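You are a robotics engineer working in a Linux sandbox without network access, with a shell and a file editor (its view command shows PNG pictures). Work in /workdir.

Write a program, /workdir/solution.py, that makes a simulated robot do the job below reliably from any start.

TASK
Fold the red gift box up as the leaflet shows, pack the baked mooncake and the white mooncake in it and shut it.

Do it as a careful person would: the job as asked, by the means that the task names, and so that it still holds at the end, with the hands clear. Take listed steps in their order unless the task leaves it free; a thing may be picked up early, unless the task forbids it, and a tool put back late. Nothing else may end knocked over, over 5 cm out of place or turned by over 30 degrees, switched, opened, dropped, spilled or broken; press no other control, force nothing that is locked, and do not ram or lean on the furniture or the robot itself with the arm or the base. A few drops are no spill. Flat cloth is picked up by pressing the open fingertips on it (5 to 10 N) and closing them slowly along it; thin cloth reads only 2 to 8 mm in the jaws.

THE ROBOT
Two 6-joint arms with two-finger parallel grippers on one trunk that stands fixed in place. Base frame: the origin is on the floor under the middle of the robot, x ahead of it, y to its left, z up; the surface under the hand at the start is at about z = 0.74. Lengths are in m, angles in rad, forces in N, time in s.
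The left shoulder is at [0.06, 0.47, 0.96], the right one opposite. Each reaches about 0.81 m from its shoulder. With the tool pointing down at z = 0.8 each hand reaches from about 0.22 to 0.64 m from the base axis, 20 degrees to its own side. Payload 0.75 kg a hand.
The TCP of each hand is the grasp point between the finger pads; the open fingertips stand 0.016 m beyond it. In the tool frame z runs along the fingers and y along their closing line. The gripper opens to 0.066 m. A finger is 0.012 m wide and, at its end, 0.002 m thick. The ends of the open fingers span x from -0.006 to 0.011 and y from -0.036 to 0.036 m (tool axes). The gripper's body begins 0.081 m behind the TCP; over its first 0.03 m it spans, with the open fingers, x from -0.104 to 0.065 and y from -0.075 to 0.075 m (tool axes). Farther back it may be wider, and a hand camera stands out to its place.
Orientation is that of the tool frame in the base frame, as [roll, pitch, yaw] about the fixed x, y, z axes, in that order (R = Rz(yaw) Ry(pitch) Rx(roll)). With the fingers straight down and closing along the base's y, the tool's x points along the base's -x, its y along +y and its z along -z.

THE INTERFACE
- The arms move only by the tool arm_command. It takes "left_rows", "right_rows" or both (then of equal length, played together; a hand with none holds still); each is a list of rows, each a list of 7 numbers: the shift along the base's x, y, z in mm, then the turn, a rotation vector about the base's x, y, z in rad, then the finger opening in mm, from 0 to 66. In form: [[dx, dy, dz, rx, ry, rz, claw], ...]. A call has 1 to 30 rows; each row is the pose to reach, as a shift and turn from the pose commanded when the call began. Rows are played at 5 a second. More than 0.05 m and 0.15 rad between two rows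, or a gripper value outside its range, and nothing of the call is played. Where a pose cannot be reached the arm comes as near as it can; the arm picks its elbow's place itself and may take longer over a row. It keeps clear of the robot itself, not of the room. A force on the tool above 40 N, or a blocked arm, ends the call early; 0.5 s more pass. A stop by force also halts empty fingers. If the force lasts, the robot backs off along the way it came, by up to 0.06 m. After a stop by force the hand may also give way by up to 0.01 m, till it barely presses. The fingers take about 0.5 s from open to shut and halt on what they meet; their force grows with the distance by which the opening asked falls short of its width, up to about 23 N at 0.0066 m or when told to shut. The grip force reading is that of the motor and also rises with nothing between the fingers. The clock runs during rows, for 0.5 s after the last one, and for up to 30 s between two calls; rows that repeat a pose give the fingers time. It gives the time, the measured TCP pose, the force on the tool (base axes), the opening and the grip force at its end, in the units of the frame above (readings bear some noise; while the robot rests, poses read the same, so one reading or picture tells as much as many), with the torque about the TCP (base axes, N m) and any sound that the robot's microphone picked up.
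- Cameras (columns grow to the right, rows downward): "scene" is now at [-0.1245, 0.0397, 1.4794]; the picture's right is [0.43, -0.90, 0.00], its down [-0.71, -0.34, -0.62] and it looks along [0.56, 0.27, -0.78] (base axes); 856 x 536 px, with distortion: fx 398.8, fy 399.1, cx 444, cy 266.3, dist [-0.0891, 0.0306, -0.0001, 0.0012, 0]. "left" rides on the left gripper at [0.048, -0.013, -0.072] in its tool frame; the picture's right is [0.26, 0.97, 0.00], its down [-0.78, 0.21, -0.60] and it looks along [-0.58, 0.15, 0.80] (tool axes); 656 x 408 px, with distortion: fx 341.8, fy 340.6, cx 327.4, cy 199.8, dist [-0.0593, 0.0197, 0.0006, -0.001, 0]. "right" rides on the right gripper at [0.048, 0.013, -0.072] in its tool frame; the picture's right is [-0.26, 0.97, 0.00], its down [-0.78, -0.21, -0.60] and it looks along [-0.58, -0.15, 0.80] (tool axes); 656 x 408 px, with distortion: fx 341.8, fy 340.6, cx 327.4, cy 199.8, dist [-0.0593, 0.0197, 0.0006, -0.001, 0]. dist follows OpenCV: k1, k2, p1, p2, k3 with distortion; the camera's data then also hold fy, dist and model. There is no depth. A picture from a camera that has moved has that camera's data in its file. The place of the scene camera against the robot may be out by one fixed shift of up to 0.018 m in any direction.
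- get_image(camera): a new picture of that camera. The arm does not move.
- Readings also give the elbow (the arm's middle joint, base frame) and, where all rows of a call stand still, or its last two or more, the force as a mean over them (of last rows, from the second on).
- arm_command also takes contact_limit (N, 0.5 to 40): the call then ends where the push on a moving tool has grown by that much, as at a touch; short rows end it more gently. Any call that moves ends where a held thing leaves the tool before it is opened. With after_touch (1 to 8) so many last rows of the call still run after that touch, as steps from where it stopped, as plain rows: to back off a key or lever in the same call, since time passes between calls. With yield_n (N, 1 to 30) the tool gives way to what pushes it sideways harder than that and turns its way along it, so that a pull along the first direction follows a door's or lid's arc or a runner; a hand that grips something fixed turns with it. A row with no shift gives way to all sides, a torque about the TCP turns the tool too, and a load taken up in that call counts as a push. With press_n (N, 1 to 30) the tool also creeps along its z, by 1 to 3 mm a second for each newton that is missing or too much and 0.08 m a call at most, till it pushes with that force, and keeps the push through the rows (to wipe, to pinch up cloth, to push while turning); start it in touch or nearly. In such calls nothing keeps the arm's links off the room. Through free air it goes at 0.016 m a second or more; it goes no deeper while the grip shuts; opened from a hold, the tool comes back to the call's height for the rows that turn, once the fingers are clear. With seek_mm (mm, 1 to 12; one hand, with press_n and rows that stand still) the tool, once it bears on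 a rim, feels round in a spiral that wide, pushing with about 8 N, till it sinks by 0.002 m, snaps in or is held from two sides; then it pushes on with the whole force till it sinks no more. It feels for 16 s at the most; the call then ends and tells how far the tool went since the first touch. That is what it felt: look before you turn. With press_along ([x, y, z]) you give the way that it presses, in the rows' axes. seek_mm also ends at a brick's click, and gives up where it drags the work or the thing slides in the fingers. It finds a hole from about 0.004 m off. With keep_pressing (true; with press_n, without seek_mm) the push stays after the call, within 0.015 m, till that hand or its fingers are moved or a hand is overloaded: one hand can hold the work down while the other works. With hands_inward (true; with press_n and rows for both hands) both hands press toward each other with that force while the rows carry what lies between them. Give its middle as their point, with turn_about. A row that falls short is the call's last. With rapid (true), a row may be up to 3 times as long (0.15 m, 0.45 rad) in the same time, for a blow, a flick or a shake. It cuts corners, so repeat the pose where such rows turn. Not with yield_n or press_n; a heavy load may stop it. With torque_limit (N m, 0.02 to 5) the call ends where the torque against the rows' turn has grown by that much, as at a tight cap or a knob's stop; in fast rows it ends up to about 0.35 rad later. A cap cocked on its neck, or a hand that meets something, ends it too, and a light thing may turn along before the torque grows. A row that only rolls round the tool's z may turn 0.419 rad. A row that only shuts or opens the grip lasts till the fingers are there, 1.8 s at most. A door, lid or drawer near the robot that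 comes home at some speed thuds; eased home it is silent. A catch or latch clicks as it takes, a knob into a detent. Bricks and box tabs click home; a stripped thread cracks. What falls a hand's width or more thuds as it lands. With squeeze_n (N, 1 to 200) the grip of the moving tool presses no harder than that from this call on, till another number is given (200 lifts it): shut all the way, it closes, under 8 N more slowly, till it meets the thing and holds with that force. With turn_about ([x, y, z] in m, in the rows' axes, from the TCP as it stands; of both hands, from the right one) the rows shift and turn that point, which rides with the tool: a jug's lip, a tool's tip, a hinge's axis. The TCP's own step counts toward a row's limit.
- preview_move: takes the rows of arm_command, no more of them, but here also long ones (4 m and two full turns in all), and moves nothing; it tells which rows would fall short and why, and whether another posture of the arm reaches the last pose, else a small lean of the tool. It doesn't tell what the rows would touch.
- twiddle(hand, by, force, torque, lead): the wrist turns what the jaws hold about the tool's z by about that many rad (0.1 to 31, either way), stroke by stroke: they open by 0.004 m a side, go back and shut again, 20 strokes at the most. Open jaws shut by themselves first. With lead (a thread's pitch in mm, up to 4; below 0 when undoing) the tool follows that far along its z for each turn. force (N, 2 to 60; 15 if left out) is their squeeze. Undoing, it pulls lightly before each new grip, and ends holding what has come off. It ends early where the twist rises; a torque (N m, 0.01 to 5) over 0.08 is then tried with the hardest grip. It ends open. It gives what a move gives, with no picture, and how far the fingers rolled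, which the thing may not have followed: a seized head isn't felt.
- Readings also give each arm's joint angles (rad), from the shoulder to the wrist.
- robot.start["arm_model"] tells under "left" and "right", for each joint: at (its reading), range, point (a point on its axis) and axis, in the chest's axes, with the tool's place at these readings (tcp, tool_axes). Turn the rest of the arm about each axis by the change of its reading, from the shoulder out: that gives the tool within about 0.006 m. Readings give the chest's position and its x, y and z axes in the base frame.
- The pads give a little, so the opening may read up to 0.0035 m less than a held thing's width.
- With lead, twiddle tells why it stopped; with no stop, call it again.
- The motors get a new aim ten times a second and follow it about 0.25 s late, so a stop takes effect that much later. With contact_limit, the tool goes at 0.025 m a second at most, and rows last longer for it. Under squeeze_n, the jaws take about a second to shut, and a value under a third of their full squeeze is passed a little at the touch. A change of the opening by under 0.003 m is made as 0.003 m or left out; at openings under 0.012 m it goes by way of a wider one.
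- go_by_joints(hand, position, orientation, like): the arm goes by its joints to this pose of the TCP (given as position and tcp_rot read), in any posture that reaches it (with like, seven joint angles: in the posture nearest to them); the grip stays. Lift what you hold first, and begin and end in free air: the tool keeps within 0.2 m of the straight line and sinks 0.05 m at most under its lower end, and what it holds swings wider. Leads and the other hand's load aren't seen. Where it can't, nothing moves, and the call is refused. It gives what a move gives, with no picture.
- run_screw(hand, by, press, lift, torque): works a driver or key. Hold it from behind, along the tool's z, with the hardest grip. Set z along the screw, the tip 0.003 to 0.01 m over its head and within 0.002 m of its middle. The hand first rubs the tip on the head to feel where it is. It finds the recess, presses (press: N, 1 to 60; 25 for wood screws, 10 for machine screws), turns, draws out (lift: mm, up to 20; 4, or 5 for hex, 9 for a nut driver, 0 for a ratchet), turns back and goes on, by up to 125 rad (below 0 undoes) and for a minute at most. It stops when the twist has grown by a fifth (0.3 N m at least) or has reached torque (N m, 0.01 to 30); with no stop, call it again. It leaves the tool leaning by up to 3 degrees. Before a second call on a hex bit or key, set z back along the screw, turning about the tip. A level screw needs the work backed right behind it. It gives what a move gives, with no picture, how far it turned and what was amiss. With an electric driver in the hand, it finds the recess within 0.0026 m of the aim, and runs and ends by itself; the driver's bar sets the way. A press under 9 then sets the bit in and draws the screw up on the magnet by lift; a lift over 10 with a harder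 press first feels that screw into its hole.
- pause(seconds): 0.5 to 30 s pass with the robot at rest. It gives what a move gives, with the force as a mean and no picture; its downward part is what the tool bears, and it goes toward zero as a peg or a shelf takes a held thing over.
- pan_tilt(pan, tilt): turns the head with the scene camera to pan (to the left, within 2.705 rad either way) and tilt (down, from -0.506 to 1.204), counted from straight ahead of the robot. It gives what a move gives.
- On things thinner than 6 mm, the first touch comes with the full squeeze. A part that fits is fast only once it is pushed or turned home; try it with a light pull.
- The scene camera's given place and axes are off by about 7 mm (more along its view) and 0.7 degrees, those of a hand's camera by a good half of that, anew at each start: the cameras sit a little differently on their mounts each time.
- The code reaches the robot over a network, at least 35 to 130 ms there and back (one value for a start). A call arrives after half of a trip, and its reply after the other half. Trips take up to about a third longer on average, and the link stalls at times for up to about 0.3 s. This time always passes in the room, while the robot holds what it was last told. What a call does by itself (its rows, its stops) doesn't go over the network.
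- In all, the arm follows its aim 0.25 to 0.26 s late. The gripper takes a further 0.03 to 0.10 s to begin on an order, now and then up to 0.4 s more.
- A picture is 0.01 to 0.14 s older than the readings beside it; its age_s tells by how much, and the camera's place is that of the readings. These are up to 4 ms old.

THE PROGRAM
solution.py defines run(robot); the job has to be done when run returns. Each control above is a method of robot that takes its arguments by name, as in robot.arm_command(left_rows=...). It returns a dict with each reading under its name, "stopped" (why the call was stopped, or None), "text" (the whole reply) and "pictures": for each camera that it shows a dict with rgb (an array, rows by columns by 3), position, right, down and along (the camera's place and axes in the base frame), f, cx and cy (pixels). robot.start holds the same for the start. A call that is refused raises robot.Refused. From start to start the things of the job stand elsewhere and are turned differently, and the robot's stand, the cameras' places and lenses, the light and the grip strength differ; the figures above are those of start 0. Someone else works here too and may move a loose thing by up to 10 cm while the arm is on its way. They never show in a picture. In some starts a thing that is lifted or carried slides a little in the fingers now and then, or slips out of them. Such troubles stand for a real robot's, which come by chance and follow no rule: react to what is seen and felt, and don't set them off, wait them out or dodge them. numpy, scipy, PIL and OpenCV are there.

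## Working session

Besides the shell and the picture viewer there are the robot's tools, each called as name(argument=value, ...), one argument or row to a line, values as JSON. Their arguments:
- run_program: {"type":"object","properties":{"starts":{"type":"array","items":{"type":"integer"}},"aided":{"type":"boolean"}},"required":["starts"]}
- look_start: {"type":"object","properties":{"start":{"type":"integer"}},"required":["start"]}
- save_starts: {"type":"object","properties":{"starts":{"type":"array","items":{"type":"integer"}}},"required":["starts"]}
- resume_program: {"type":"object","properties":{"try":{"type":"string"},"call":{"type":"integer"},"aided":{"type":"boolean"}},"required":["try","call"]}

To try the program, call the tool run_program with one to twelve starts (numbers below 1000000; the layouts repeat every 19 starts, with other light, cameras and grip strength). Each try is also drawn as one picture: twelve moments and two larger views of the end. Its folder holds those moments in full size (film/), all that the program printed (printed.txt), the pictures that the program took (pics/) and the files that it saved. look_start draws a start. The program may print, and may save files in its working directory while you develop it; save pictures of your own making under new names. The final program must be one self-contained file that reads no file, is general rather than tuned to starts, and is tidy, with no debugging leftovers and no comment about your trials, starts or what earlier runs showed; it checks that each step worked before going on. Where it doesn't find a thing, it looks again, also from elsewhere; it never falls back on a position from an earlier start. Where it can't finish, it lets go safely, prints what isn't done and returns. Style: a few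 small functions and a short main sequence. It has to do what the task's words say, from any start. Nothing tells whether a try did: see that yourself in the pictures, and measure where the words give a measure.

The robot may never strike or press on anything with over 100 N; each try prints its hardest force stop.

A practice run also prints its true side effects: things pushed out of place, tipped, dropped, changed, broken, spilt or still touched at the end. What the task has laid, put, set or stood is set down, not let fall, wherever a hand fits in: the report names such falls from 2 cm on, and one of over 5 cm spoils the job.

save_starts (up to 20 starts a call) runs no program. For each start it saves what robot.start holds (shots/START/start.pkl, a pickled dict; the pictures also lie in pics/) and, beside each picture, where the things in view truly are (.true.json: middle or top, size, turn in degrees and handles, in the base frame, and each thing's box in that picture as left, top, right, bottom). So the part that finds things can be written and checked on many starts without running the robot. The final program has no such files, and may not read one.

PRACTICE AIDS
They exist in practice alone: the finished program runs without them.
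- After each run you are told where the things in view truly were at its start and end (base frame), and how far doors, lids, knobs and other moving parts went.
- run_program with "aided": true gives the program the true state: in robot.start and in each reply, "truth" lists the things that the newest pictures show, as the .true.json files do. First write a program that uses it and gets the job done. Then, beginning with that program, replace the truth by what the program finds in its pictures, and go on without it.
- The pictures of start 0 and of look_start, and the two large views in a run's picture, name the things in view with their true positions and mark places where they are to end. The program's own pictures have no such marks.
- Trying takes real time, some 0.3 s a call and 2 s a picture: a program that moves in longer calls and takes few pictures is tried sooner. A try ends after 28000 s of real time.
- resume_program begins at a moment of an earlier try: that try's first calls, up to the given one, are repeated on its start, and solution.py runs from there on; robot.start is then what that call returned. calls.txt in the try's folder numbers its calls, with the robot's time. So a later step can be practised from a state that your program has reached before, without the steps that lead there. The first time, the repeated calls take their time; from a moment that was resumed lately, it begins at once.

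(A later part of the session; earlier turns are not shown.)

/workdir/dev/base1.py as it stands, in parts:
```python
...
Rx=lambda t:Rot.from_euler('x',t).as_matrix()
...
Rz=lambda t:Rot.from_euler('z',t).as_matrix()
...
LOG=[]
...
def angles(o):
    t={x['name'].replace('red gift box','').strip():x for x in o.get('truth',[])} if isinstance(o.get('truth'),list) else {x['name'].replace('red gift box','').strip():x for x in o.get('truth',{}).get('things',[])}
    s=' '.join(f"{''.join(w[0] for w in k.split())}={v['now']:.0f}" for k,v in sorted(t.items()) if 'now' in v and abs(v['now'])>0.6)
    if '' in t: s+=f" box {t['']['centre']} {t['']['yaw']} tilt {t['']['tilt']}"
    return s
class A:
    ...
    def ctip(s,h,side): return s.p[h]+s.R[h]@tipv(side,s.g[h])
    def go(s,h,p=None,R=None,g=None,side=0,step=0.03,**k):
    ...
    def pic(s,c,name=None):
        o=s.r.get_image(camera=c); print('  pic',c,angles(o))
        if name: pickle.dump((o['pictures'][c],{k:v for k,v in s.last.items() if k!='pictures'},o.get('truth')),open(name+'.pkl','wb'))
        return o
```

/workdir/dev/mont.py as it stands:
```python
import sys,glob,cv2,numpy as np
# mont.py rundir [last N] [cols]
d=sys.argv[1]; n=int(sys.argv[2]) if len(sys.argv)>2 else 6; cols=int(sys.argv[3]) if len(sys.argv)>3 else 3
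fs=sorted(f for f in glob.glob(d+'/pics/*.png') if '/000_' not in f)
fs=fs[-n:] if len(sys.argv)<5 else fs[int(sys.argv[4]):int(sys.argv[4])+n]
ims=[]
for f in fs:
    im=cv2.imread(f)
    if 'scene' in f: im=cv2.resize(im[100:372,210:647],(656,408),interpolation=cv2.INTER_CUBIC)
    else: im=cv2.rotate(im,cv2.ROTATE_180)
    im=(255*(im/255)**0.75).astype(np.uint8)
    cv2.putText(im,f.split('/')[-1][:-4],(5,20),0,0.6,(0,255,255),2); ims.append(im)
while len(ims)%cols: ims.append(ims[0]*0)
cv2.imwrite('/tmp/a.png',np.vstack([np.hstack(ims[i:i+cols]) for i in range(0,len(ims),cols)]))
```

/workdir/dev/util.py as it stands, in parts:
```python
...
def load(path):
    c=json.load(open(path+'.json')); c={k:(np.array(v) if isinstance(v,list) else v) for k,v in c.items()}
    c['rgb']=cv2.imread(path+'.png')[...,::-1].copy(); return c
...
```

View /tmp/a.png

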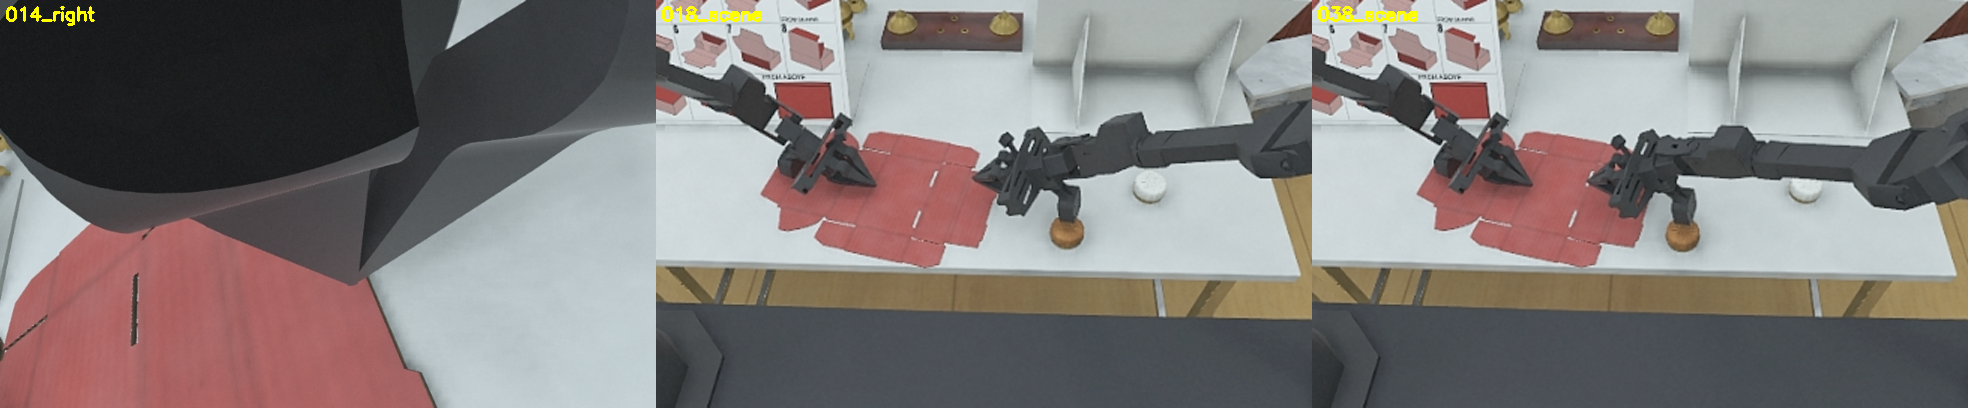

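```bash
cd /workdir; cat > dev/geo.py <<'EOF'
import json,numpy as np,collections
np.set_printoptions(precision=2,suppress=True,linewidth=200)
obs=[]
for i in range(19):
    d={}
    for c in ['scene','left','right']:
        for t in json.load(open(f'shots/{i}/pics/000_{c}.true.json'))['things']: d[t['name']]=t
    b=d['red gift box']; o={}
    for n,t in d.items():
        if 'moves' in t:
            n=n.replace('red gift box ','')
            o[n+' c']=t['centre']; o[n+' p']=t['pivot']
            if 'handles' in t: o[n+' h']=t['handles'][0]
    o['box']=b['centre']; o['inside']=d['red gift box inside']['top']
    obs.append([o,np.array(b['centre'][:2]),np.radians(b['yaw'])])
for it in range(10):
    M=collections.defaultdict(list)
    for o,c,y in obs:
        R=np.array([[np.cos(y),-np.sin(y)],[np.sin(y),np.cos(y)]])
        for k,v in o.items(): M[k].append(R.T@(np.array(v[:2])-c))
    m={k:np.mean(v,0) for k,v in M.items()}
    for ob in obs:
        A=np.array([m[k] for k in ob[0]]); B=np.array([v[:2] for v in ob[0].values()])
        a=A-A.mean(0); b=B-B.mean(0); y=np.arctan2((a[:,0]*b[:,1]-a[:,1]*b[:,0]).sum(),(a*b).sum())
        R=np.array([[np.cos(y),-np.sin(y)],[np.sin(y),np.cos(y)]]); ob[1]=B.mean(0)-R@A.mean(0); ob[2]=y
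for k in sorted(m): print(k,m[k]*1000,len(M[k]),np.std(M[k],0)*1000)
json.dump([[*map(float,c),float(y)] for o,c,y in obs],open('dev/trueposes.json','w'))
print(np.array([[*c*1000,np.degrees(y)] for o,c,y in obs]))
EOF
python3 dev/geo.py
```

```text
back wall c [-0.05 77.28] 19 [0.27 0.22]
back wall p [ 0.   51.49] 19 [0.29 0.22]
box [ 0.02 -0.02] 19 [0.31 0.29]
front wall c [ -0.1  -77.47] 19 [0.25 0.26]
front wall p [  0.09 -51.77] 19 [0.31 0.27]
inner wall c [  -0.02 -134.79] 16 [0.29 0.22]
inner wall h [   0.2  -151.86] 16 [0.27 0.23]
inner wall p [   0.22 -109.61] 16 [0.23 0.3 ]
inside [-0.03  1.62] 19 [0.31 0.31]
left back ear c [-107.08   76.47] 17 [0.29 0.26]
left back ear h [-97.02  98.66] 17 [0.16 0.33]
left back ear p [-107.72   47.97] 17 [0.26 0.22]
left front ear c [-107.02  -77.65] 17 [0.28 0.25]
left front ear h [ -96.72 -100.45] 17 [0.29 0.2 ]
left front ear p [-107.68  -48.31] 17 [0.33 0.18]
left lid wing c [-94.53 151.45] 15 [0.36 0.25]
left lid wing h [-112.11  164.3 ] 15 [0.28 0.25]
left lid wing p [-76.95 149.3 ] 15 [0.26 0.32]
left side c [-107.19   -0.21] 17 [0.32 0.24]
left side p [-81.57  -0.01] 17 [0.26 0.26]
lid c [ -0.02 149.09] 19 [0.24 0.25]
lid flap c [ -0.11 216.66] 4 [0.37 0.2 ]
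lid flap h [ -0.02 230.4 ] 4 [0.24 0.26]
lid flap p [  0.02 195.51] 4 [0.18 0.29]
lid p [ -0.02 102.45] 19 [0.24 0.28]
right back ear c [106.88  76.81] 19 [0.2  0.26]
right back ear h [102.74  98.64] 19 [0.29 0.26]
right back ear p [107.81  48.08] 19 [0.27 0.3 ]
right front ear c [107.01 -77.63] 18 [0.28 0.26]
right front ear h [ 102.75 -100.23] 18 [0.28 0.26]
right front ear p [107.81 -48.31] 18 [0.29 0.27]
right lid wing c [ 94.31 151.56] 7 [0.27 0.27]
right lid wing h [111.91 164.61] 7 [0.3  0.13]
right lid wing p [ 76.8 149.3] 7 [0.25 0.2 ]
right side c [107.27  -0.03] 19 [0.29 0.25]
right side p [81.48 -0.08] 19 [0.24 0.31]
wall top c [   0.1  -106.22] 19 [0.29 0.28]
wall top p [  -0.05 -102.75] 19 [0.23 0.29]
[[ 414.4   255.22  141.21]
 [ 438.13  277.82 -101.19]
 [ 369.89  329.54   56.13]
 [ 428.99  226.93 -101.75]
 [ 487.65  297.41  -76.91]
 [ 352.92  338.32  -91.96]
 [ 395.55  260.84   78.31]
 [ 468.6   354.87 -105.53]
 [ 427.22  289.98  -61.94]
 [ 409.2   222.09   85.  ]
 [ 439.78  232.3   -90.3 ]
 [ 383.44  244.34  143.67]
 [ 428.77  288.88  -60.79]
 [ 568.79  347.37   70.81]
 [ 400.35  252.46  -84.54]
 [ 421.64  167.96  -73.65]
 [ 441.06  205.49  -12.21]
 [ 414.97  245.74  155.89]
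 [ 500.51  283.58  -73.88]]
```

```bash
cd /workdir; cat > dev/e2.py <<'EOF'
def run(robot):
    a=A(robot)
    B=Rz(rad(-12)); c=np.array([0.441,0.205,0.74]); P=lambda x,y,z:c+B@np.array([x,y,z])/1000
    RL=B@Rx(rad(-45))@Rz(-np.pi/2)@D
    a.go('left',P(0,42,80),RL,0)
    a.go('left',P(0,42,15))
    a.go('left',press_n=12,press_along=[0,0,-1],keep_pressing=True)
    a.go('left',press_n=12,press_along=[0,0,-1],keep_pressing=True)
    RR=B@Rx(rad(33))@D
    a.go('right',P(0,-175,120),RR,0)
    a.go('right',P(0,-175,15))
    a.go('right',P(0,-175,-7),step=0.004)
    t=a.ctip('right',0)
    t=t+B@[0,0.028,0]
    a.go('right',t,step=0.003)
    a.go('right',t+[0,0,0.03],step=0.003)
    a.pic('right')
    a.go('right',P(0,-125,24),step=0.005)
    a.pic('scene')
    for y,z in ((-95,25),(-75,30),(-50,35),(-35,35),(-20,32)):
        a.go('right',P(0,y,z),step=0.005)
        a.go('right',P(0,y-50,z),step=0.01)
        a.go('right')
    a.pic('scene')
    for i in range(3): print(angles(robot.pause(seconds=5)))
EOF
cat dev/base1.py dev/e2.py > solution.py
```

```text
(no output)
```

run_program(
  starts=[16],
  aided=true,
)

```text
start 16: the program ran to its end; ended at 65 s after 31 calls; force stops 0; side effects: gift box is still touched; picture: runs/007_start16/film.png
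truly, at the start (base frame, m): red gift box middle [0.441, 0.205, 0.741], turned -12.0 degrees; baked mooncake middle [0.414, -0.09, 0.755], turned -27.0 degrees; red gift box inside top [0.441, 0.207, 0.743], turned -12.0 degrees; white mooncake middle [0.461, -0.22, 0.755], turned -89.0 degrees; red gift box left front ear middle [0.32, 0.152, 0.741], turned to -0.0 degrees (shut 90.0, open 0.0); red gift box left side middle [0.336, 0.228, 0.741], turned to -0.0 degrees (shut 90.0, open 0.0); red gift box front wall middle [0.425, 0.13, 0.741], turned to -0.0 degrees (shut 90.0, open 0.0); red gift box wall top middle [0.419, 0.102, 0.741], turned to -0.0 degrees (shut 90.0, open 0.0); red gift box inner wall middle [0.413, 0.074, 0.741], turned to -0.0 degrees (shut 90.0, open 0.0); red gift box left back ear middle [0.353, 0.303, 0.741], turned to 0.0 degrees (shut 90.0, open 0.0); red gift box back wall middle [0.457, 0.281, 0.741], turned to -0.0 degrees (shut 90.0, open 0.0); red gift box left lid wing middle [0.381, 0.373, 0.741], turned to 0.0 degrees (shut 90.0, open 0.0); red gift box right front ear middle [0.529, 0.107, 0.741], turned to -0.0 degrees (shut 90.0, open 0.0); red gift box right side middle [0.546, 0.183, 0.741], turned to -0.0 degrees (shut 90.0, open 0.0); red gift box lid middle [0.473, 0.351, 0.741], turned to -0.0 degrees (shut 90.0, open 0.0); red gift box right back ear middle [0.562, 0.258, 0.741], turned to 0.0 degrees (shut 90.0, open 0.0)
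truly, at the end (base frame, m): red gift box middle [0.442, 0.21, 0.741], turned -11.0 degrees; baked mooncake middle [0.414, -0.09, 0.755], turned -27.0 degrees; red gift box inside top [0.443, 0.211, 0.743], turned -11.0 degrees; white mooncake middle [0.461, -0.22, 0.755], turned -89.0 degrees; red gift box inner wall middle [0.416, 0.078, 0.742], turned to 0.2 degrees (shut 90.0, open 0.0); red gift box back wall middle [0.458, 0.285, 0.741], turned to 0.1 degrees (shut 90.0, open 0.0); red gift box wall top middle [0.421, 0.106, 0.742], turned to 0.2 degrees (shut 90.0, open 0.0); red gift box front wall middle [0.427, 0.134, 0.742], turned to -0.0 degrees (shut 90.0, open 0.0); red gift box lid middle [0.472, 0.356, 0.742], turned to -0.1 degrees (shut 90.0, open 0.0); red gift box right back ear middle [0.563, 0.264, 0.742], turned to 0.1 degrees (shut 90.0, open 0.0); red gift box right side middle [0.548, 0.188, 0.742], turned to 0.1 degrees (shut 90.0, open 0.0); red gift box left back ear middle [0.353, 0.306, 0.742], turned to 0.1 degrees (shut 90.0, open 0.0); red gift box left side middle [0.337, 0.231, 0.742], turned to 0.1 degrees (shut 90.0, open 0.0); red gift box left front ear middle [0.322, 0.155, 0.742], turned to -0.0 degrees (shut 90.0, open 0.0); red gift box right front ear middle [0.532, 0.112, 0.742], turned to -0.0 degrees (shut 90.0, open 0.0); red gift box right lid wing middle [0.565, 0.339, 0.742], turned to -0.0 degrees (shut 90.0, open 0.0)
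truly, parts that move: red gift box left front ear turns from 90 (shut) to 0 (open) degrees: -0 at the start, -0 to -0 on the way, -0 at the end; red gift box left side turns from 90 (shut) to 0 (open) degrees: -0 at the start, -0 to 0.1 on the way, 0.1 at the end; red gift box front wall turns from 90 (shut) to 0 (open) degrees: -0 at the start, -0 to -0 on the way, -0 at the end; red gift box wall top turns from 90 (shut) to 0 (open) degrees: -0 at the start, -0 to 0.2 on the way, 0.2 at the end; red gift box inner wall turns from 90 (shut) to 0 (open) degrees: -0 at the start, -0 to 0.2 on the way, 0.2 at the end; red gift box left back ear turns from 90 (shut) to 0 (open) degrees: 0 at the start, 0 to 0.1 on the way, 0.1 at the end; red gift box back wall turns from 90 (shut) to 0 (open) degrees: -0 at the start, -0 to 0.1 on the way, 0.1 at the end; red gift box left lid wing turns from 90 (shut) to 0 (open) degrees: 0 at the start, 0 to 0 on the way, -0 at the end
6.9, -12.4, 8.8] gap 0.0   |  box [0.442, 0.209, 0.741] -11.0 tilt 0
right tip [0.4074 0.0525 0.7457] err [ -3.   -8.6 -17.2] F [4.2, 4.7, -4.0] gap 0.0   |  box [0.442, 0.21, 0.741] -11.0 tilt 0
  pic right  box [0.442, 0.21, 0.741] -11.0 tilt 0
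right tip [0.413  0.0748 0.7603] err [-2.1 -7.9 -3.6] F [-4.9, -7.6, 2.0] gap 0.0   |  box [0.442, 0.21, 0.741] -11.0 tilt 0
  pic scene  box [0.442, 0.21, 0.741] -11.0 tilt 0
right tip [0.4196 0.1034 0.7599] err [-1.7 -8.6 -5. ] F [-6.1, -9.6, 2.6] gap 0.0   |  box [0.442, 0.21, 0.741] -11.0 tilt 0
right tip [0.4029 0.0577 0.749 ] err [ -7.9  -5.3 -15.9] F [5.7, 8.1, -3.6] gap 0.0   |  box [0.442, 0.21, 0.741] -11.0 tilt 0
right tip [0.4028 0.0574 0.7492] err [ -8.   -5.6 -15.7] F [6.1, 7.7, -4.0] gap 0.0   |  box [0.442, 0.21, 0.741] -11.0 tilt 0
right tip [0.4239 0.1241 0.7641] err [-1.6 -7.5 -5.8] F [-8.0, -11.5, 1.5] gap 0.0   |  box [0.442, 0.21, 0.741] -11.0 tilt 0
right tip [0.4077 0.0774 0.7523] err [ -7.2  -5.1 -17.5] F [6.5, 9.1, -4.1] gap 0.0   |  box [0.442, 0.21, 0.741] -11.0 tilt 0
right tip [0.4076 0.0771 0.7523] err [ -7.3  -5.4 -17.5] F [6.2, 9.0, -4.3] gap 0.0   |  box [0.442, 0.21, 0.741] -11.0 tilt 0
right tip [0.4253 0.1333 0.7677] err [ -5.4 -22.7  -7.2] F [-7.2, -12.2, 2.8] gap 0.0   |  box [0.442, 0.21, 0.741] -11.0 tilt 0
right tip [0.4088 0.0861 0.7561] err [-11.3 -20.8 -18.7] F [6.7, 8.4, -2.7] gap 0.0   |  box [0.442, 0.21, 0.741] -11.0 tilt 0
right tip [0.4085 0.0856 0.7556] err [-11.6 -21.3 -19.2] F [6.7, 9.8, -3.5] gap 0.0   |  box [0.442, 0.21, 0.741] -11.0 tilt 0
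right tip [0.4262 0.1334 0.7671] err [ -7.6 -37.3  -7.8] F [-8.3, -12.0, 2.2] gap 0.0   |  box [0.442, 0.21, 0.741] -11.0 tilt 0
right tip [0.4085 0.0874 0.7563] err [-14.7 -34.2 -18.5] F [5.6, 10.0, -4.5] gap 0.0   |  box [0.442, 0.21, 0.741] -11.0 tilt 0
right tip [0.4082 0.0869 0.7562] err [-15.  -34.7 -18.6] F [6.7, 9.3, -3.6] gap 0.0   |  box [0.442, 0.21, 0.741] -11.0 tilt 0
right tip [0.4255 0.1342 0.766 ] err [-11.4 -51.2  -5.9] F [-7.8, -11.4, 2.0] gap 0.0   |  box [0.442, 0.21, 0.741] -11.0 tilt 0
right tip [0.4079 0.0875 0.7544] err [-18.4 -48.8 -17.5] F [6.5, 8.5, -3.6] gap 0.0   |  box [0.442, 0.21, 0.741] -11.0 tilt 0
right tip [0.4077 0.0873 0.7545] err [-18.6 -49.1 -17.4] F [6.8, 9.3, -3.5] gap 0.0   |  box [0.442, 0.21, 0.741] -11.0 tilt 0
  pic scene  box [0.442, 0.21, 0.741] -11.0 tilt 0
 box [0.442, 0.21, 0.741] -11.0 tilt 0
 box [0.442, 0.21, 0.741] -11.0 tilt 0
 box [0.442, 0.21, 0.741] -11.0 tilt 0
```

```bash
cd /workdir; d=$(ls -d runs/* | tail -1); head -16 $d/printed.txt; python3 dev/mont.py $d
```

```text
left tip [0.4427 0.2457 0.8207] err [-6.5 -0.5  0.7] F [-5.6, 0.8, 2.1] gap 0.0   |  box [0.441, 0.205, 0.741] -12.0 tilt 0
left tip [0.4415 0.2456 0.7569] err [-7.6 -0.5  1.9] F [-4.9, 1.0, 2.4] gap 0.0   |  box [0.441, 0.205, 0.741] -12.0 tilt 0
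left tip [0.4408 0.2459 0.7462] err [-8.3 -0.2 -8.8] F [-4.6, 0.0, 2.9] gap 0.0   |  box [0.441, 0.205, 0.741] -12.0 tilt 0
left tip [0.4468 0.2426 0.7443] err [ -2.5  -3.3 -10.8] F [-4.4, 0.4, 11.6] gap 0.0   |  box [0.441, 0.205, 0.741] -12.0 tilt 0
right tip [0.3987 0.0295 0.8594] err [-5.9 -4.3 -0.5] F [-3.2, -4.5, 1.5] gap 0.0   |  box [0.441, 0.205, 0.741] -12.0 tilt 0
right tip [0.4005 0.033  0.7591] err [-4.2 -1.   4.1] F [0.6, 2.1, 1.8] gap 0.0   |  box [0.441, 0.205, 0.741] -12.0 tilt 0
right tip [0.3995 0.0316 0.7378] err [-5.2 -2.4  4.8] F [-4.2, -5.7, 7.9] gap 0.0   |  box [0.441, 0.205, 0.741] -12.0 tilt 0
right tip [0.4165 0.051  0.7373] err [  5.8 -10.4   4.3] F [-6.9, -12.4, 8.8] gap 0.0   |  box [0.442, 0.209, 0.741] -11.0 tilt 0
right tip [0.4074 0.0525 0.7457] err [ -3.   -8.6 -17.2] F [4.2, 4.7, -4.0] gap 0.0   |  box [0.442, 0.21, 0.741] -11.0 tilt 0
  pic right  box [0.442, 0.21, 0.741] -11.0 tilt 0
right tip [0.413  0.0748 0.7603] err [-2.1 -7.9 -3.6] F [-4.9, -7.6, 2.0] gap 0.0   |  box [0.442, 0.21, 0.741] -11.0 tilt 0
  pic scene  box [0.442, 0.21, 0.741] -11.0 tilt 0
right tip [0.4196 0.1034 0.7599] err [-1.7 -8.6 -5. ] F [-6.1, -9.6, 2.6] gap 0.0   |  box [0.442, 0.21, 0.741] -11.0 tilt 0
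right tip [0.4029 0.0577 0.749 ] err [ -7.9  -5.3 -15.9] F [5.7, 8.1, -3.6] gap 0.0   |  box [0.442, 0.21, 0.741] -11.0 tilt 0
right tip [0.4028 0.0574 0.7492] err [ -8.   -5.6 -15.7] F [6.1, 7.7, -4.0] gap 0.0   |  box [0.442, 0.21, 0.741] -11.0 tilt 0
right tip [0.4239 0.1241 0.7641] err [-1.6 -7.5 -5.8] F [-8.0, -11.5, 1.5] gap 0.0   |  box [0.442, 0.21, 0.741] -11.0 tilt 0
```

View /tmp/a.png

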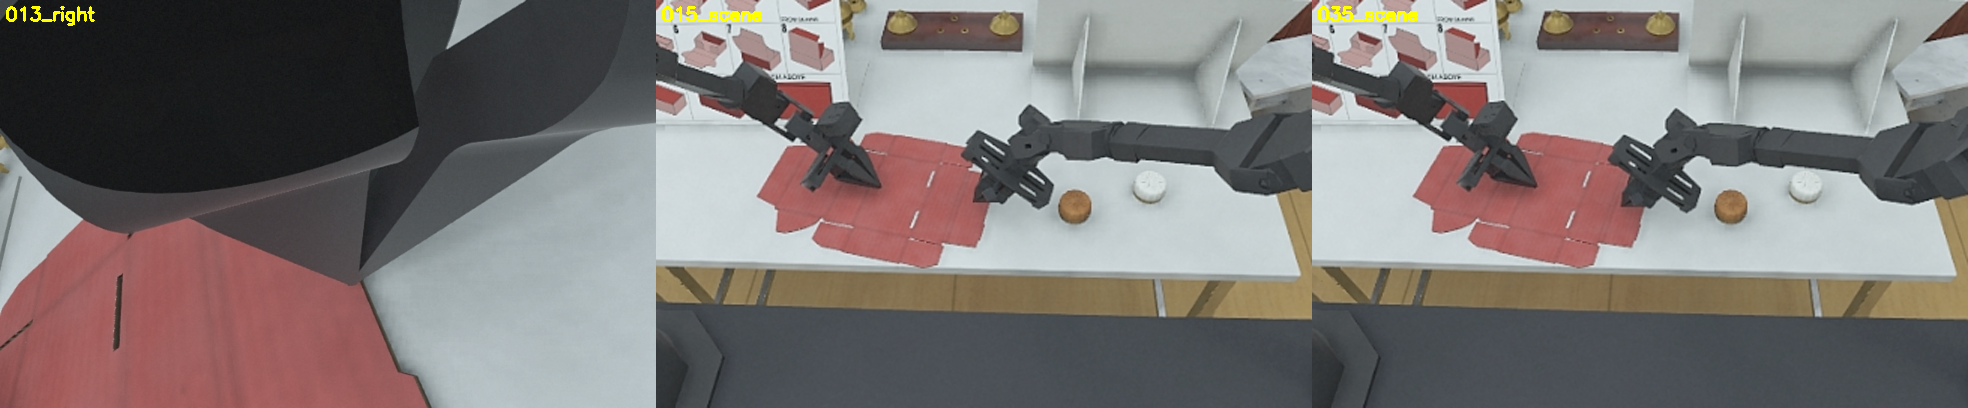

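```bash
cd /workdir; cat > dev/k.py <<'EOF'
import numpy as np
from scipy.spatial.transform import Rotation as Rot
def Rx(t): c,s=np.cos(t),np.sin(t); return np.array([[1,0,0],[0,c,-s],[0,s,c]])
def Ry(t): c,s=np.cos(t),np.sin(t); return np.array([[c,0,s],[0,1,0],[-s,0,c]])
def Rz(t): c,s=np.cos(t),np.sin(t); return np.array([[c,-s,0],[s,c,0],[0,0,1]])
SG={'left':-1,'right':1}
SH={'left':np.array([0.06,0.47,0.96]),'right':np.array([0.06,-0.47,0.96])}
UP=np.array([0.05955,0,0.3]); FORE=0.3; HAND=0.1998
def fk(h,q,full=False):
    s=SG[h]; R0=Rz(s*q[0]); R1=R0@Ry(q[1]); e=SH[h]+R1@UP; R2=R1@Ry(q[2]); w=e+R2[:,2]*FORE
    R3=R2@Rz(s*q[3]); R4=R3@Ry(q[4]); R=R4@Rz(s*q[5]); p=w+R[:,2]*HAND
    if full: return p,R,np.array([SH[h],SH[h],e,w,w,w]),np.array([[0,0,s],R0[:,1],R0[:,1],s*R2[:,2],R3[:,1],s*R[:,2]])
    return p,R
def ik(h,p,R):
    s=SG[h]; w=p-R[:,2]*HAND-SH[h]; a=np.arctan2(w[1],w[0]); r=np.hypot(w[0],w[1]); d=np.hypot(r,w[2])
    L=np.hypot(UP[0],UP[2]); off=np.arctan2(UP[0],UP[2])
    c=(d*d-L*L-FORE**2)/(2*L*FORE)
    b=np.arccos(np.clip(c,-1,1))
    q1=np.arctan2(r,w[2])-np.arctan2(FORE*np.sin(b),L+FORE*np.cos(b))-off; q2=b+off
    M=(Rz(a)@Ry(q1+q2)).T@R
    return np.array([s*a,q1,q2,s*np.arctan2(M[1,2],M[0,2]),np.arccos(np.clip(M[2,2],-1,1)),s*np.arctan2(M[2,1],-M[2,0])]),d
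def jac(h,q,pt=None):
    p,R,P,A=fk(h,q,True); pt=p if pt is None else pt
    return np.vstack([np.cross(A,pt-P).T,A.T])
def q6(o,h): q=np.array(o[h+'_joint angles']); return np.delete(q,2)
EOF
cat > dev/e3.py <<'EOF'
def run(robot):
    a=A(robot); rng=np.random.default_rng(1)
    H=('left','right')
    def both(T,n=None):
        dd={h:(T[h][0]-a.p[h],Rot.from_matrix(T[h][1]@a.R[h].T).as_rotvec()) for h in H}
        n=n or int(max(2,max(max(np.linalg.norm(d)/0.025,np.linalg.norm(r)/0.1) for d,r in dd.values())+1))
        rows={h+'_rows':[[float(x) for x in (*(d*1000*i/n),*(r*i/n),66)] for i in range(1,n+1)] for h,(d,r) in dd.items()}
        o=robot.arm_command(**rows); a.last=o
        for h in H: a.p[h],a.R[h]=T[h]
        LOG.append((dict(T),n,{k:v for k,v in o.items() if k not in('pictures','truth')}))
        if o['stopped']: print(o['stopped'])
    for big in range(9):
        T={}
        for h in H:
            s=1 if h=='left' else -1
            while True:
                p=np.array([rng.uniform(0.3,0.45),s*rng.uniform(0.09,0.25),rng.uniform(0.85,0.89)])
                R=Rx(-s*rng.uniform(0.1,0.7))@Ry(rng.uniform(-0.5,0.2))@Rz(rng.uniform(-1.2,1.2))@D
                if ik(h,p,R)[1]<0.56: break
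            T[h]=(p,R)
        both(T)
        for rep in range(3):
            u={h:rng.normal(size=3) for h in H}; w={h:rng.normal(size=3)*0.3 for h in H}
            for k in (1,2,3,4,3,2,1,0):
                both({h:(T[h][0]+u[h]/np.linalg.norm(u[h])*0.006*k,Rot.from_rotvec(w[h]*0.02*k).as_matrix()@T[h][1]) for h in H})
    pickle.dump(LOG,open('log.pkl','wb'))
EOF
cat dev/base1.py dev/k.py dev/e3.py > solution.py
```

```text
(no output)
```

run_program(
  starts=[16,15],
)

```text
start 16: the program ran to its end; ended at 250 s after 225 calls; force stops 0; side effects: none; picture: runs/008_start16/film.png
truly, at the start (base frame, m): red gift box middle [0.441, 0.205, 0.741], turned -12.0 degrees; baked mooncake middle [0.414, -0.09, 0.755], turned -27.0 degrees; red gift box inside top [0.441, 0.207, 0.743], turned -12.0 degrees; white mooncake middle [0.461, -0.22, 0.755], turned -89.0 degrees; red gift box left front ear middle [0.32, 0.152, 0.741], turned to -0.0 degrees (shut 90.0, open 0.0); red gift box left side middle [0.336, 0.228, 0.741], turned to -0.0 degrees (shut 90.0, open 0.0); red gift box front wall middle [0.425, 0.13, 0.741], turned to -0.0 degrees (shut 90.0, open 0.0); red gift box wall top middle [0.419, 0.102, 0.741], turned to -0.0 degrees (shut 90.0, open 0.0); red gift box inner wall middle [0.413, 0.074, 0.741], turned to -0.0 degrees (shut 90.0, open 0.0); red gift box left back ear middle [0.353, 0.303, 0.741], turned to 0.0 degrees (shut 90.0, open 0.0); red gift box back wall middle [0.457, 0.281, 0.741], turned to -0.0 degrees (shut 90.0, open 0.0); red gift box left lid wing middle [0.381, 0.373, 0.741], turned to 0.0 degrees (shut 90.0, open 0.0); red gift box right front ear middle [0.529, 0.107, 0.741],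 turned to -0.0 degrees (shut 90.0, open 0.0); red gift box right side middle [0.546, 0.183, 0.741], turned to -0.0 degrees (shut 90.0, open 0.0); red gift box lid middle [0.473, 0.351, 0.741], turned to -0.0 degrees (shut 90.0, open 0.0); red gift box right back ear middle [0.562, 0.258, 0.741], turned to 0.0 degrees (shut 90.0, open 0.0)
truly, at the end (base frame, m): red gift box middle [0.441, 0.205, 0.741], turned -12.0 degrees; baked mooncake middle [0.414, -0.09, 0.755], turned -27.0 degrees; red gift box inside top [0.441, 0.207, 0.743], turned -12.0 degrees; white mooncake middle [0.461, -0.22, 0.755], turned -89.0 degrees; red gift box left front ear middle [0.32, 0.152, 0.741], turned to -0.0 degrees (shut 90.0, open 0.0); red gift box wall top middle [0.419, 0.102, 0.741], turned to -0.0 degrees (shut 90.0, open 0.0); red gift box inner wall middle [0.413, 0.074, 0.741], turned to -0.0 degrees (shut 90.0, open 0.0); red gift box front wall middle [0.425, 0.13, 0.741], turned to -0.0 degrees (shut 90.0, open 0.0); red gift box left side middle [0.336, 0.228, 0.741], turned to -0.0 degrees (shut 90.0, open 0.0); red gift box right front ear middle [0.529, 0.107, 0.741], turned to -0.0 degrees (shut 90.0, open 0.0); red gift box left back ear middle [0.353, 0.303, 0.741], turned to 0.0 degrees (shut 90.0, open 0.0); red gift box back wall middle [0.457, 0.281, 0.741], turned to -0.0 degrees (shut 90.0, open 0.0); red gift box right side middle [0.546, 0.183, 0.741], turned to -0.0 degrees (shut 90.0, open 0.0); red gift box left lid wing middle [0.381, 0.373, 0.741], turned to 0.0 degrees (shut 90.0, open 0.0); red gift box right back ear middle [0.562, 0.258, 0.741], turned to 0.0 degrees (shut 90.0, open 0.0); red gift box lid middle [0.473, 0.351, 0.741],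 turned to -0.0 degrees (shut 90.0, open 0.0)
truly, parts that move: red gift box left front ear turns from 90 (shut) to 0 (open) degrees: -0 at the start, -0 to -0 on the way, -0 at the end; red gift box left side turns from 90 (shut) to 0 (open) degrees: -0 at the start, -0 to -0 on the way, -0 at the end; red gift box front wall turns from 90 (shut) to 0 (open) degrees: -0 at the start, -0 to -0 on the way, -0 at the end; red gift box wall top turns from 90 (shut) to 0 (open) degrees: -0 at the start, -0 to -0 on the way, -0 at the end; red gift box inner wall turns from 90 (shut) to 0 (open) degrees: -0 at the start, -0 to -0 on the way, -0 at the end; red gift box left back ear turns from 90 (shut) to 0 (open) degrees: 0 at the start, 0 to 0 on the way, 0 at the end; red gift box back wall turns from 90 (shut) to 0 (open) degrees: -0 at the start, -0 to -0 on the way, -0 at the end; red gift box left lid wing turns from 90 (shut) to 0 (open) degrees: 0 at the start, 0 to 0 on the way, 0 at the end

start 15: the program ran to its end; ended at 247 s after 225 calls; force stops 0; side effects: none; picture: runs/008_start15/film.png
truly, at the start (base frame, m): red gift box middle [0.422, 0.168, 0.741], turned -74.0 degrees; baked mooncake middle [0.483, -0.116, 0.755], turned 177.0 degrees; red gift box inside top [0.423, 0.168, 0.743], turned -74.0 degrees; white mooncake middle [0.385, -0.075, 0.755], turned 59.0 degrees; red gift box right front ear middle [0.377, 0.043, 0.741], turned to -0.0 degrees (shut 90.0, open 0.0); red gift box left side middle [0.391, 0.271, 0.741], turned to -0.0 degrees (shut 90.0, open 0.0); red gift box left front ear middle [0.317, 0.249, 0.741], turned to -0.0 degrees (shut 90.0, open 0.0); red gift box left back ear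 middle [0.465, 0.292, 0.741], turned to 0.0 degrees (shut 90.0, open 0.0); red gift box right side middle [0.452, 0.065, 0.741], turned to -0.0 degrees (shut 90.0, open 0.0); red gift box front wall middle [0.347, 0.146, 0.741], turned to -0.0 degrees (shut 90.0, open 0.0); red gift box back wall middle [0.496, 0.19, 0.741], turned to -0.0 degrees (shut 90.0, open 0.0); red gift box wall top middle [0.32, 0.138, 0.741], turned to -0.0 degrees (shut 90.0, open 0.0); red gift box left lid wing middle [0.54, 0.301, 0.741], turned to 0.0 degrees (shut 90.0, open 0.0); red gift box inner wall middle [0.292, 0.13, 0.741], turned to -0.0 degrees (shut 90.0, open 0.0); red gift box right back ear middle [0.525, 0.087, 0.741], turned to 0.0 degrees (shut 90.0, open 0.0); red gift box lid middle [0.565, 0.21, 0.741], turned to -0.0 degrees (shut 90.0, open 0.0)
truly, at the end (base frame, m): red gift box middle [0.422, 0.168, 0.741], turned -74.0 degrees; baked mooncake middle [0.483, -0.116, 0.755], turned 177.0 degrees; red gift box inside top [0.423, 0.168, 0.743], turned -74.0 degrees; white mooncake middle [0.385, -0.075, 0.755], turned 59.0 degrees; red gift box front wall middle [0.347, 0.146, 0.741], turned to -0.0 degrees (shut 90.0, open 0.0); red gift box wall top middle [0.32, 0.138, 0.741], turned to -0.0 degrees (shut 90.0, open 0.0); red gift box inner wall middle [0.292, 0.13, 0.741], turned to -0.0 degrees (shut 90.0, open 0.0); red gift box right front ear middle [0.377, 0.043, 0.741], turned to -0.0 degrees (shut 90.0, open 0.0); red gift box right side middle [0.452, 0.065, 0.741], turned to -0.0 degrees (shut 90.0, open 0.0); red gift box left front ear middle [0.317, 0.249, 0.741], turned to -0.0 degrees (shut 90.0, open 0.0); red gift box left side middle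 [0.391, 0.271, 0.741], turned to -0.0 degrees (shut 90.0, open 0.0); red gift box back wall middle [0.496, 0.19, 0.741], turned to -0.0 degrees (shut 90.0, open 0.0); red gift box right back ear middle [0.525, 0.087, 0.741], turned to 0.0 degrees (shut 90.0, open 0.0); red gift box left back ear middle [0.465, 0.292, 0.741], turned to 0.0 degrees (shut 90.0, open 0.0); red gift box lid middle [0.565, 0.21, 0.741], turned to -0.0 degrees (shut 90.0, open 0.0); red gift box right lid wing middle [0.594, 0.12, 0.741], turned to 0.0 degrees (shut 90.0, open 0.0)
truly, parts that move: red gift box right front ear turns from 90 (shut) to 0 (open) degrees: -0 at the start, -0 to -0 on the way, -0 at the end; red gift box left side turns from 90 (shut) to 0 (open) degrees: -0 at the start, -0 to -0 on the way, -0 at the end; red gift box left front ear turns from 90 (shut) to 0 (open) degrees: -0 at the start, -0 to -0 on the way, -0 at the end; red gift box left back ear turns from 90 (shut) to 0 (open) degrees: 0 at the start, 0 to 0 on the way, 0 at the end; red gift box right side turns from 90 (shut) to 0 (open) degrees: -0 at the start, -0 to -0 on the way, -0 at the end; red gift box front wall turns from 90 (shut) to 0 (open) degrees: -0 at the start, -0 to -0 on the way, -0 at the end; red gift box back wall turns from 90 (shut) to 0 (open) degrees: -0 at the start, -0 to -0 on the way, -0 at the end; red gift box wall top turns from 90 (shut) to 0 (open) degrees: -0 at the start, -0 to -0 on the way, -0 at the end
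```

```bash
cd /workdir; ls runs; cat > dev/plot.py <<'EOF'
import cv2,numpy as np
COL=[(200,0,0),(0,140,0),(0,0,220),(200,0,200),(0,160,200),(80,80,80),(160,160,0),(0,0,0)]
def panel(series,title='',w=950,h=200,line=True):
    im=np.full((h,w,3),255,np.uint8)
    xs=np.concatenate([np.asarray(s[0],float) for s in series]); ys=np.concatenate([np.asarray(s[1],float) for s in series])
    x0,x1,y0,y1=xs.min(),xs.max()+1e-9,ys.min(),ys.max()+1e-9
    f=lambda x,y:(int(55+(x-x0)/(x1-x0)*(w-60)),int(h-18-(y-y0)/(y1-y0)*(h-36)))
    if y0<0<y1: cv2.line(im,f(x0,0),f(x1,0),(190,190,190))
    if x0<0<x1: cv2.line(im,f(0,y0),f(0,y1),(190,190,190))
    for (x,y),c in zip(series,COL*9):
        P=[f(a,b) for a,b in zip(x,y)]
        for i,p in enumerate(P):
            cv2.circle(im,p,2,c,-1)
            if line and i: cv2.line(im,P[i-1],p,c,1,cv2.LINE_AA)
    for t,p in ((f'{y1:.3g}',(0,22)),(f'{y0:.3g}',(0,h-18)),(f'{x0:.3g}',(55,h-3)),(f'{x1:.3g}',(w-50,h-3)),(title,(w//2-50,13))): cv2.putText(im,t,p,0,0.42,(0,0,0),1,cv2.LINE_AA)
    return im
def grid(ps,cols,path='/tmp/a.png'):
    while len(ps)%cols: ps.append(ps[0]*0+255)
    cv2.imwrite(path,np.vstack([np.hstack(ps[i:i+cols]) for i in range(0,len(ps),cols)]))
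EOF
python3 -c "
import sys,pickle; sys.path.insert(0,'dev')
from k import *; from plot import *
np.set_printoptions(precision=4,suppress=True)
L=pickle.load(open('runs/008_start16/log.pkl','rb'))
ps=[]
E={}
for h in ('left','right'):
    qc=np.array([ik(h,*T[h])[0] for T,n,o in L]); qj=np.array([q6(o,h) for T,n,o in L])
    qr=np.array([ik(h,np.array(o[h+'_position']),Rot.from_euler('xyz',o[h+'_tcp_rot']).as_matrix())[0] for T,n,o in L])
    print(h,(qr-qj).mean(0),(qr-qj).std(0)); E[h]=(qc,qr)
for j in range(6):
    for h in E:
        qc,qr=E[h]; x=np.arange(100)
        ps.append(panel([(x,(qr-qc)[:100,j]*1000),(x,np.clip(np.diff(qc[:,j],prepend=qc[0,j]),-0.02,0.02)[:100]*1000)],f'{h} {j}'))
grid(ps,2)
"
```

```text
002_start0
003_start0
004_start16
005_start16
006_start16
007_start16
008_start15
008_start16
left [ 0.0001 -0.0003  0.0002 -0.0011 -0.0003  0.0019] [0.0007 0.0008 0.0009 0.0026 0.0012 0.0029]
right [ 0.0001 -0.0003  0.0003  0.0002 -0.0005  0.0006] [0.0008 0.0008 0.0009 0.0024 0.0012 0.0026]
```

View /tmp/a.png

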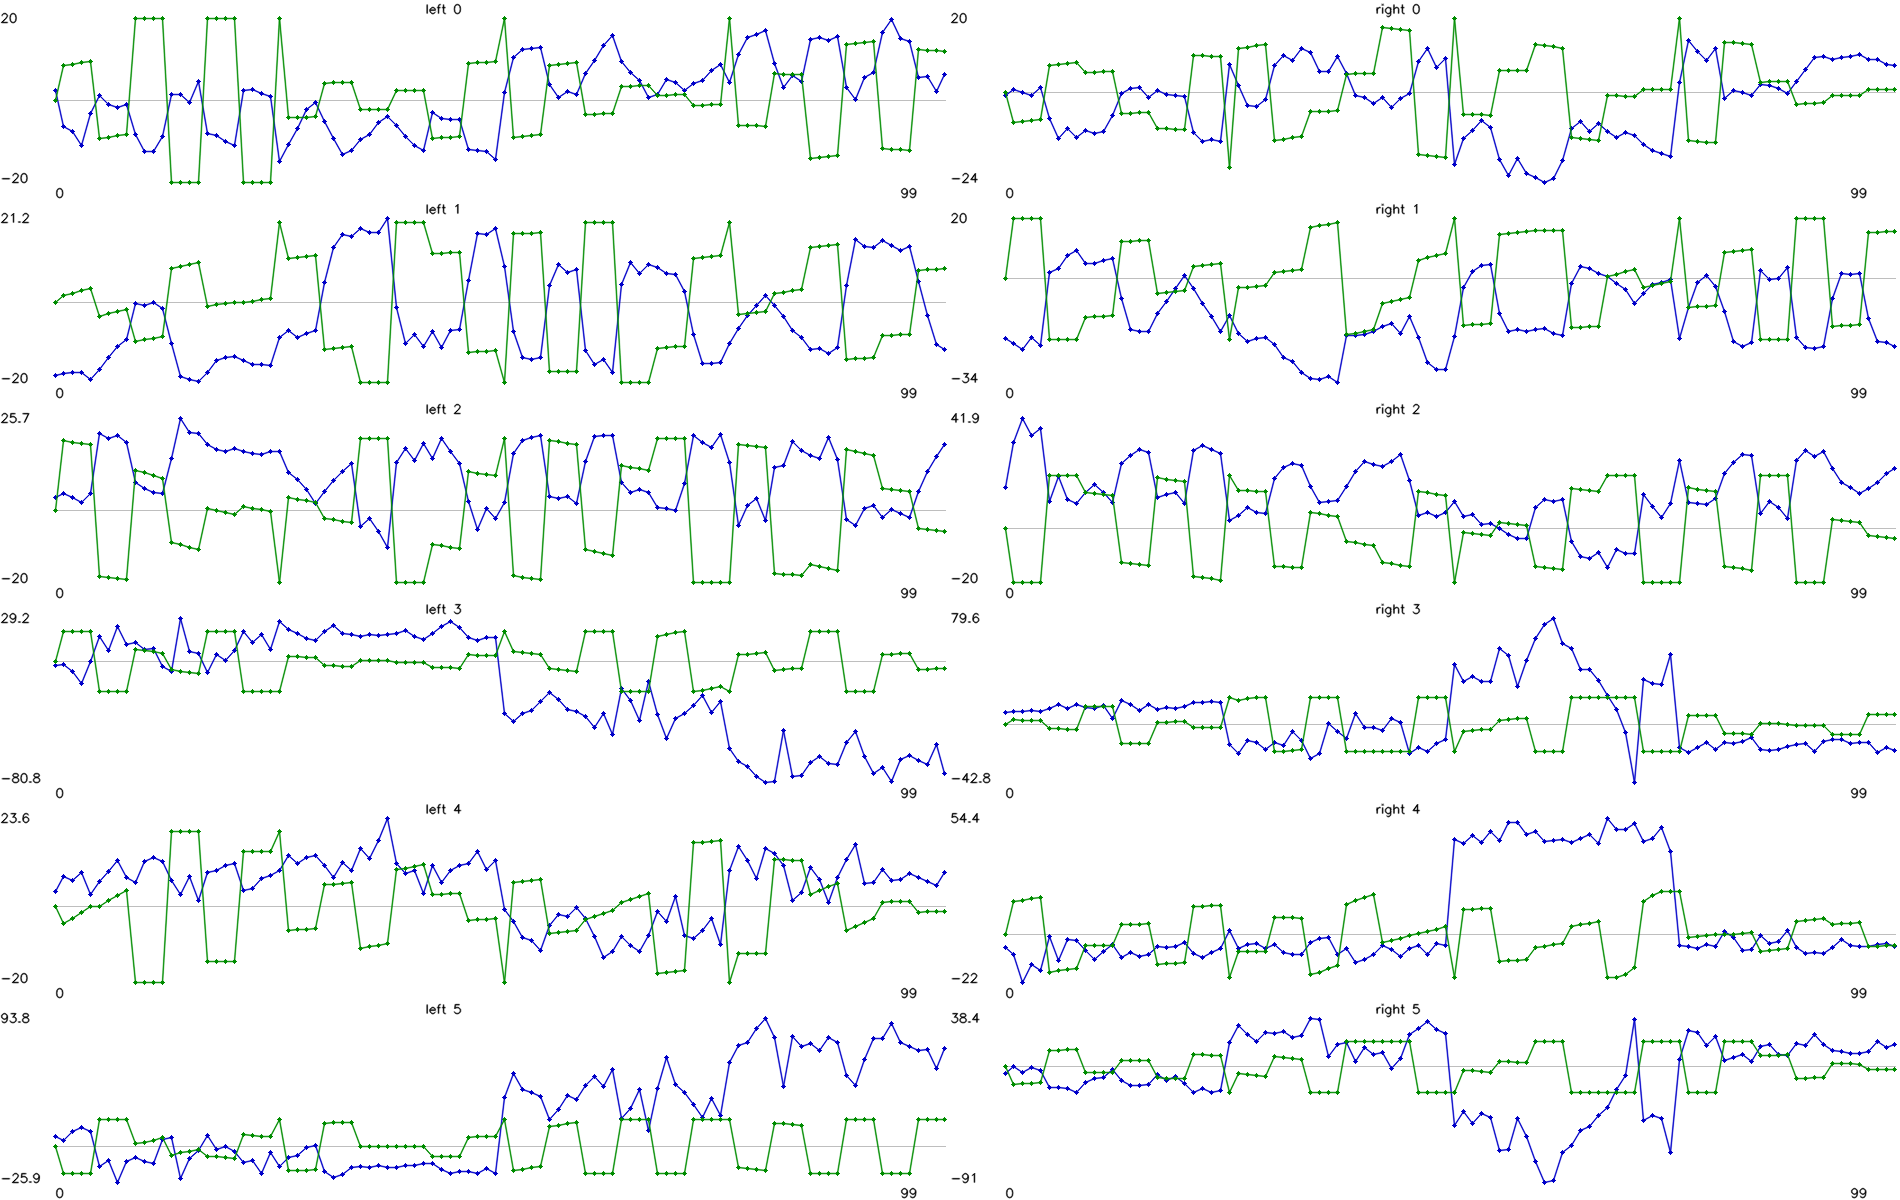

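```bash
cd /workdir; cat > dev/fitlag.py <<'EOF'
import sys,pickle; sys.path.insert(0,'dev')
from k import *; from plot import *
from scipy.optimize import least_squares
np.set_printoptions(precision=2,suppress=True,linewidth=200)
def play(qc,w):
    q=qc[0].copy(); out=[]
    for i,c in enumerate(qc):
        ww=w[i] if w.ndim>1 else w
        q=np.clip(q,c-ww,c+ww); out.append(q)
    return np.array(out)
ps=[]
for run in sys.argv[1:]:
  L=pickle.load(open(run+'/log.pkl','rb'))
  for h in ('left','right'):
    P=np.array([T[h][0] for T,n,o in L]); qc=np.array([ik(h,*T[h])[0] for T,n,o in L])
    pr=np.array([o[h+'_position'] for T,n,o in L]); Rr=Rot.from_euler('xyz',[o[h+'_tcp_rot'] for T,n,o in L]).as_matrix()
    qr=np.array([ik(h,p,R)[0] for p,R in zip(pr,Rr)])
    J=np.array([jac(h,q) for q in qc]); W=np.array([o[h+'_wrist_force']+o[h+'_ft_torque'] for T,n,o in L])
    tau=np.einsum('nij,ni->nj',J,W)
    er=np.hstack([pr-P,Rot.from_matrix(Rr@np.array([T[h][1].T for T,n,o in L])).as_rotvec()])
    def res(x):
        w=np.r_[x[:3],0,0,0]*1e-3
        e=np.einsum('nij,nj->ni',J,play(qc,w)-qc)
        return (er-e)*1000*[1,1,1,.2,.2,.2]
    def res2(x):
        r=res(x).reshape(-1,25,6); return (r-r.mean(1,keepdims=True)).ravel()
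    s=least_squares(res2,[5,10,10]); r=res(s.x)
    print(run,h,s.x,'raw',er.std(0)*1000,'res',r.std(0),'local',res2(s.x).reshape(-1,6).std(0))
    print(r.reshape(-1,25,6).mean(1).T)
    x=np.arange(len(r)); ps.append(panel([(x,r[:,i]) for i in range(3)],h)); ps.append(panel([(((play(qc,np.r_[s.x,0,0,0]*1e-3)-qc)*1000)[:,j],tau[:,j]) for j in range(3)],'tau',line=False))
grid(ps,2)
EOF
python3 dev/fitlag.py runs/008_start16 runs/008_start15
```

```text
runs/008_start16 left [4.92 9.94 6.69] raw [ 2.33  1.96  3.35 12.33  9.51  7.82] res [0.69 0.81 1.96 2.42 1.7  1.51] local [0.5  0.56 0.8  0.62 0.62 0.89]
[[-3.03 -3.52 -3.51 -3.33 -2.14 -2.75 -2.4  -3.41 -2.87]
 [ 1.37  2.25  2.29  2.66  3.32  3.1   2.95  2.75  3.27]
 [ 1.25 -3.03 -2.99 -4.09  0.31  0.14 -2.71 -0.57 -2.86]
 [-1.37 -1.07  3.28  4.67 -0.01 -0.04  0.18  0.5   5.26]
 [ 0.76  5.05  0.49  0.66  1.65  3.61  2.54  0.7   0.07]
 [ 0.19  0.07  1.28  1.87 -1.51 -1.65  0.64 -0.04  1.92]]
runs/008_start16 right [4.64 9.63 7.16] raw [ 2.15  2.21  3.51  8.28 14.31  8.83] res [0.83 0.89 2.21 1.46 2.71 1.71] local [0.74 0.68 1.11 0.56 0.74 0.86]
[[-3.45 -3.27 -4.02 -3.17 -4.28 -3.79 -3.89 -3.74 -3.25]
 [-3.   -2.26 -2.5  -3.4  -3.19 -3.14 -4.23 -2.66 -3.64]
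 [-2.28  3.68  1.06 -0.81 -1.52 -0.48 -3.08  1.   -0.32]
 [ 1.09  0.25  1.01 -2.43  1.45  1.43  0.34  1.7  -1.49]
 [ 2.08 -1.03  6.2  -1.07  4.83  3.73  2.07  4.64 -0.78]
 [-0.04 -1.93  2.88 -0.47 -0.11  1.28  0.35  2.64 -0.69]]
runs/008_start15 left [5.74 8.9  7.51] raw [ 2.84  2.16  3.01 13.73  7.5   7.46] res [0.95 1.07 1.99 2.74 1.31 1.38] local [0.86 0.85 1.01 0.61 0.67 0.93]
[[-2.7  -3.37 -3.07 -3.05 -2.06 -2.43 -2.32 -2.97 -2.69]
 [ 1.14  2.01  2.23  2.78  2.93  3.12  3.    2.75  3.39]
 [ 0.98 -3.1  -3.01 -3.59  0.55 -0.1  -2.82 -0.54 -3.08]
 [-0.34 -0.57  4.64  5.87 -0.07 -0.13  0.91  1.47  6.48]
 [ 0.59  3.68  0.58  1.02  0.57  2.53  1.5  -0.12  0.58]
 [ 0.83  0.07  1.68  1.94 -0.73 -1.    1.05  0.29  1.79]]
runs/008_start15 right [ 3.93 10.38  6.91] raw [ 2.13  2.08  3.68 11.02 12.67  8.53] res [0.94 0.99 2.33 2.07 2.33 1.65] local [0.81 0.8  1.35 0.6  0.79 0.73]
[[-1.37 -1.34 -2.12 -0.79 -2.29 -1.69 -2.27 -1.36 -1.42]
 [-1.05 -0.53 -0.71 -1.62 -1.4  -1.35 -2.57 -1.21 -1.86]
 [-1.24  4.    1.28 -0.08 -1.13 -0.23 -3.31  0.92 -0.16]
 [-0.15 -1.22  1.9  -3.98  1.02  1.18 -0.6   1.97 -2.91]
 [ 0.73 -1.24  4.89 -1.13  3.73  2.32  1.17  3.64 -1.04]
 [-0.45 -2.36  2.5  -0.82 -0.93  0.62 -0.24  1.93 -1.53]]
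```

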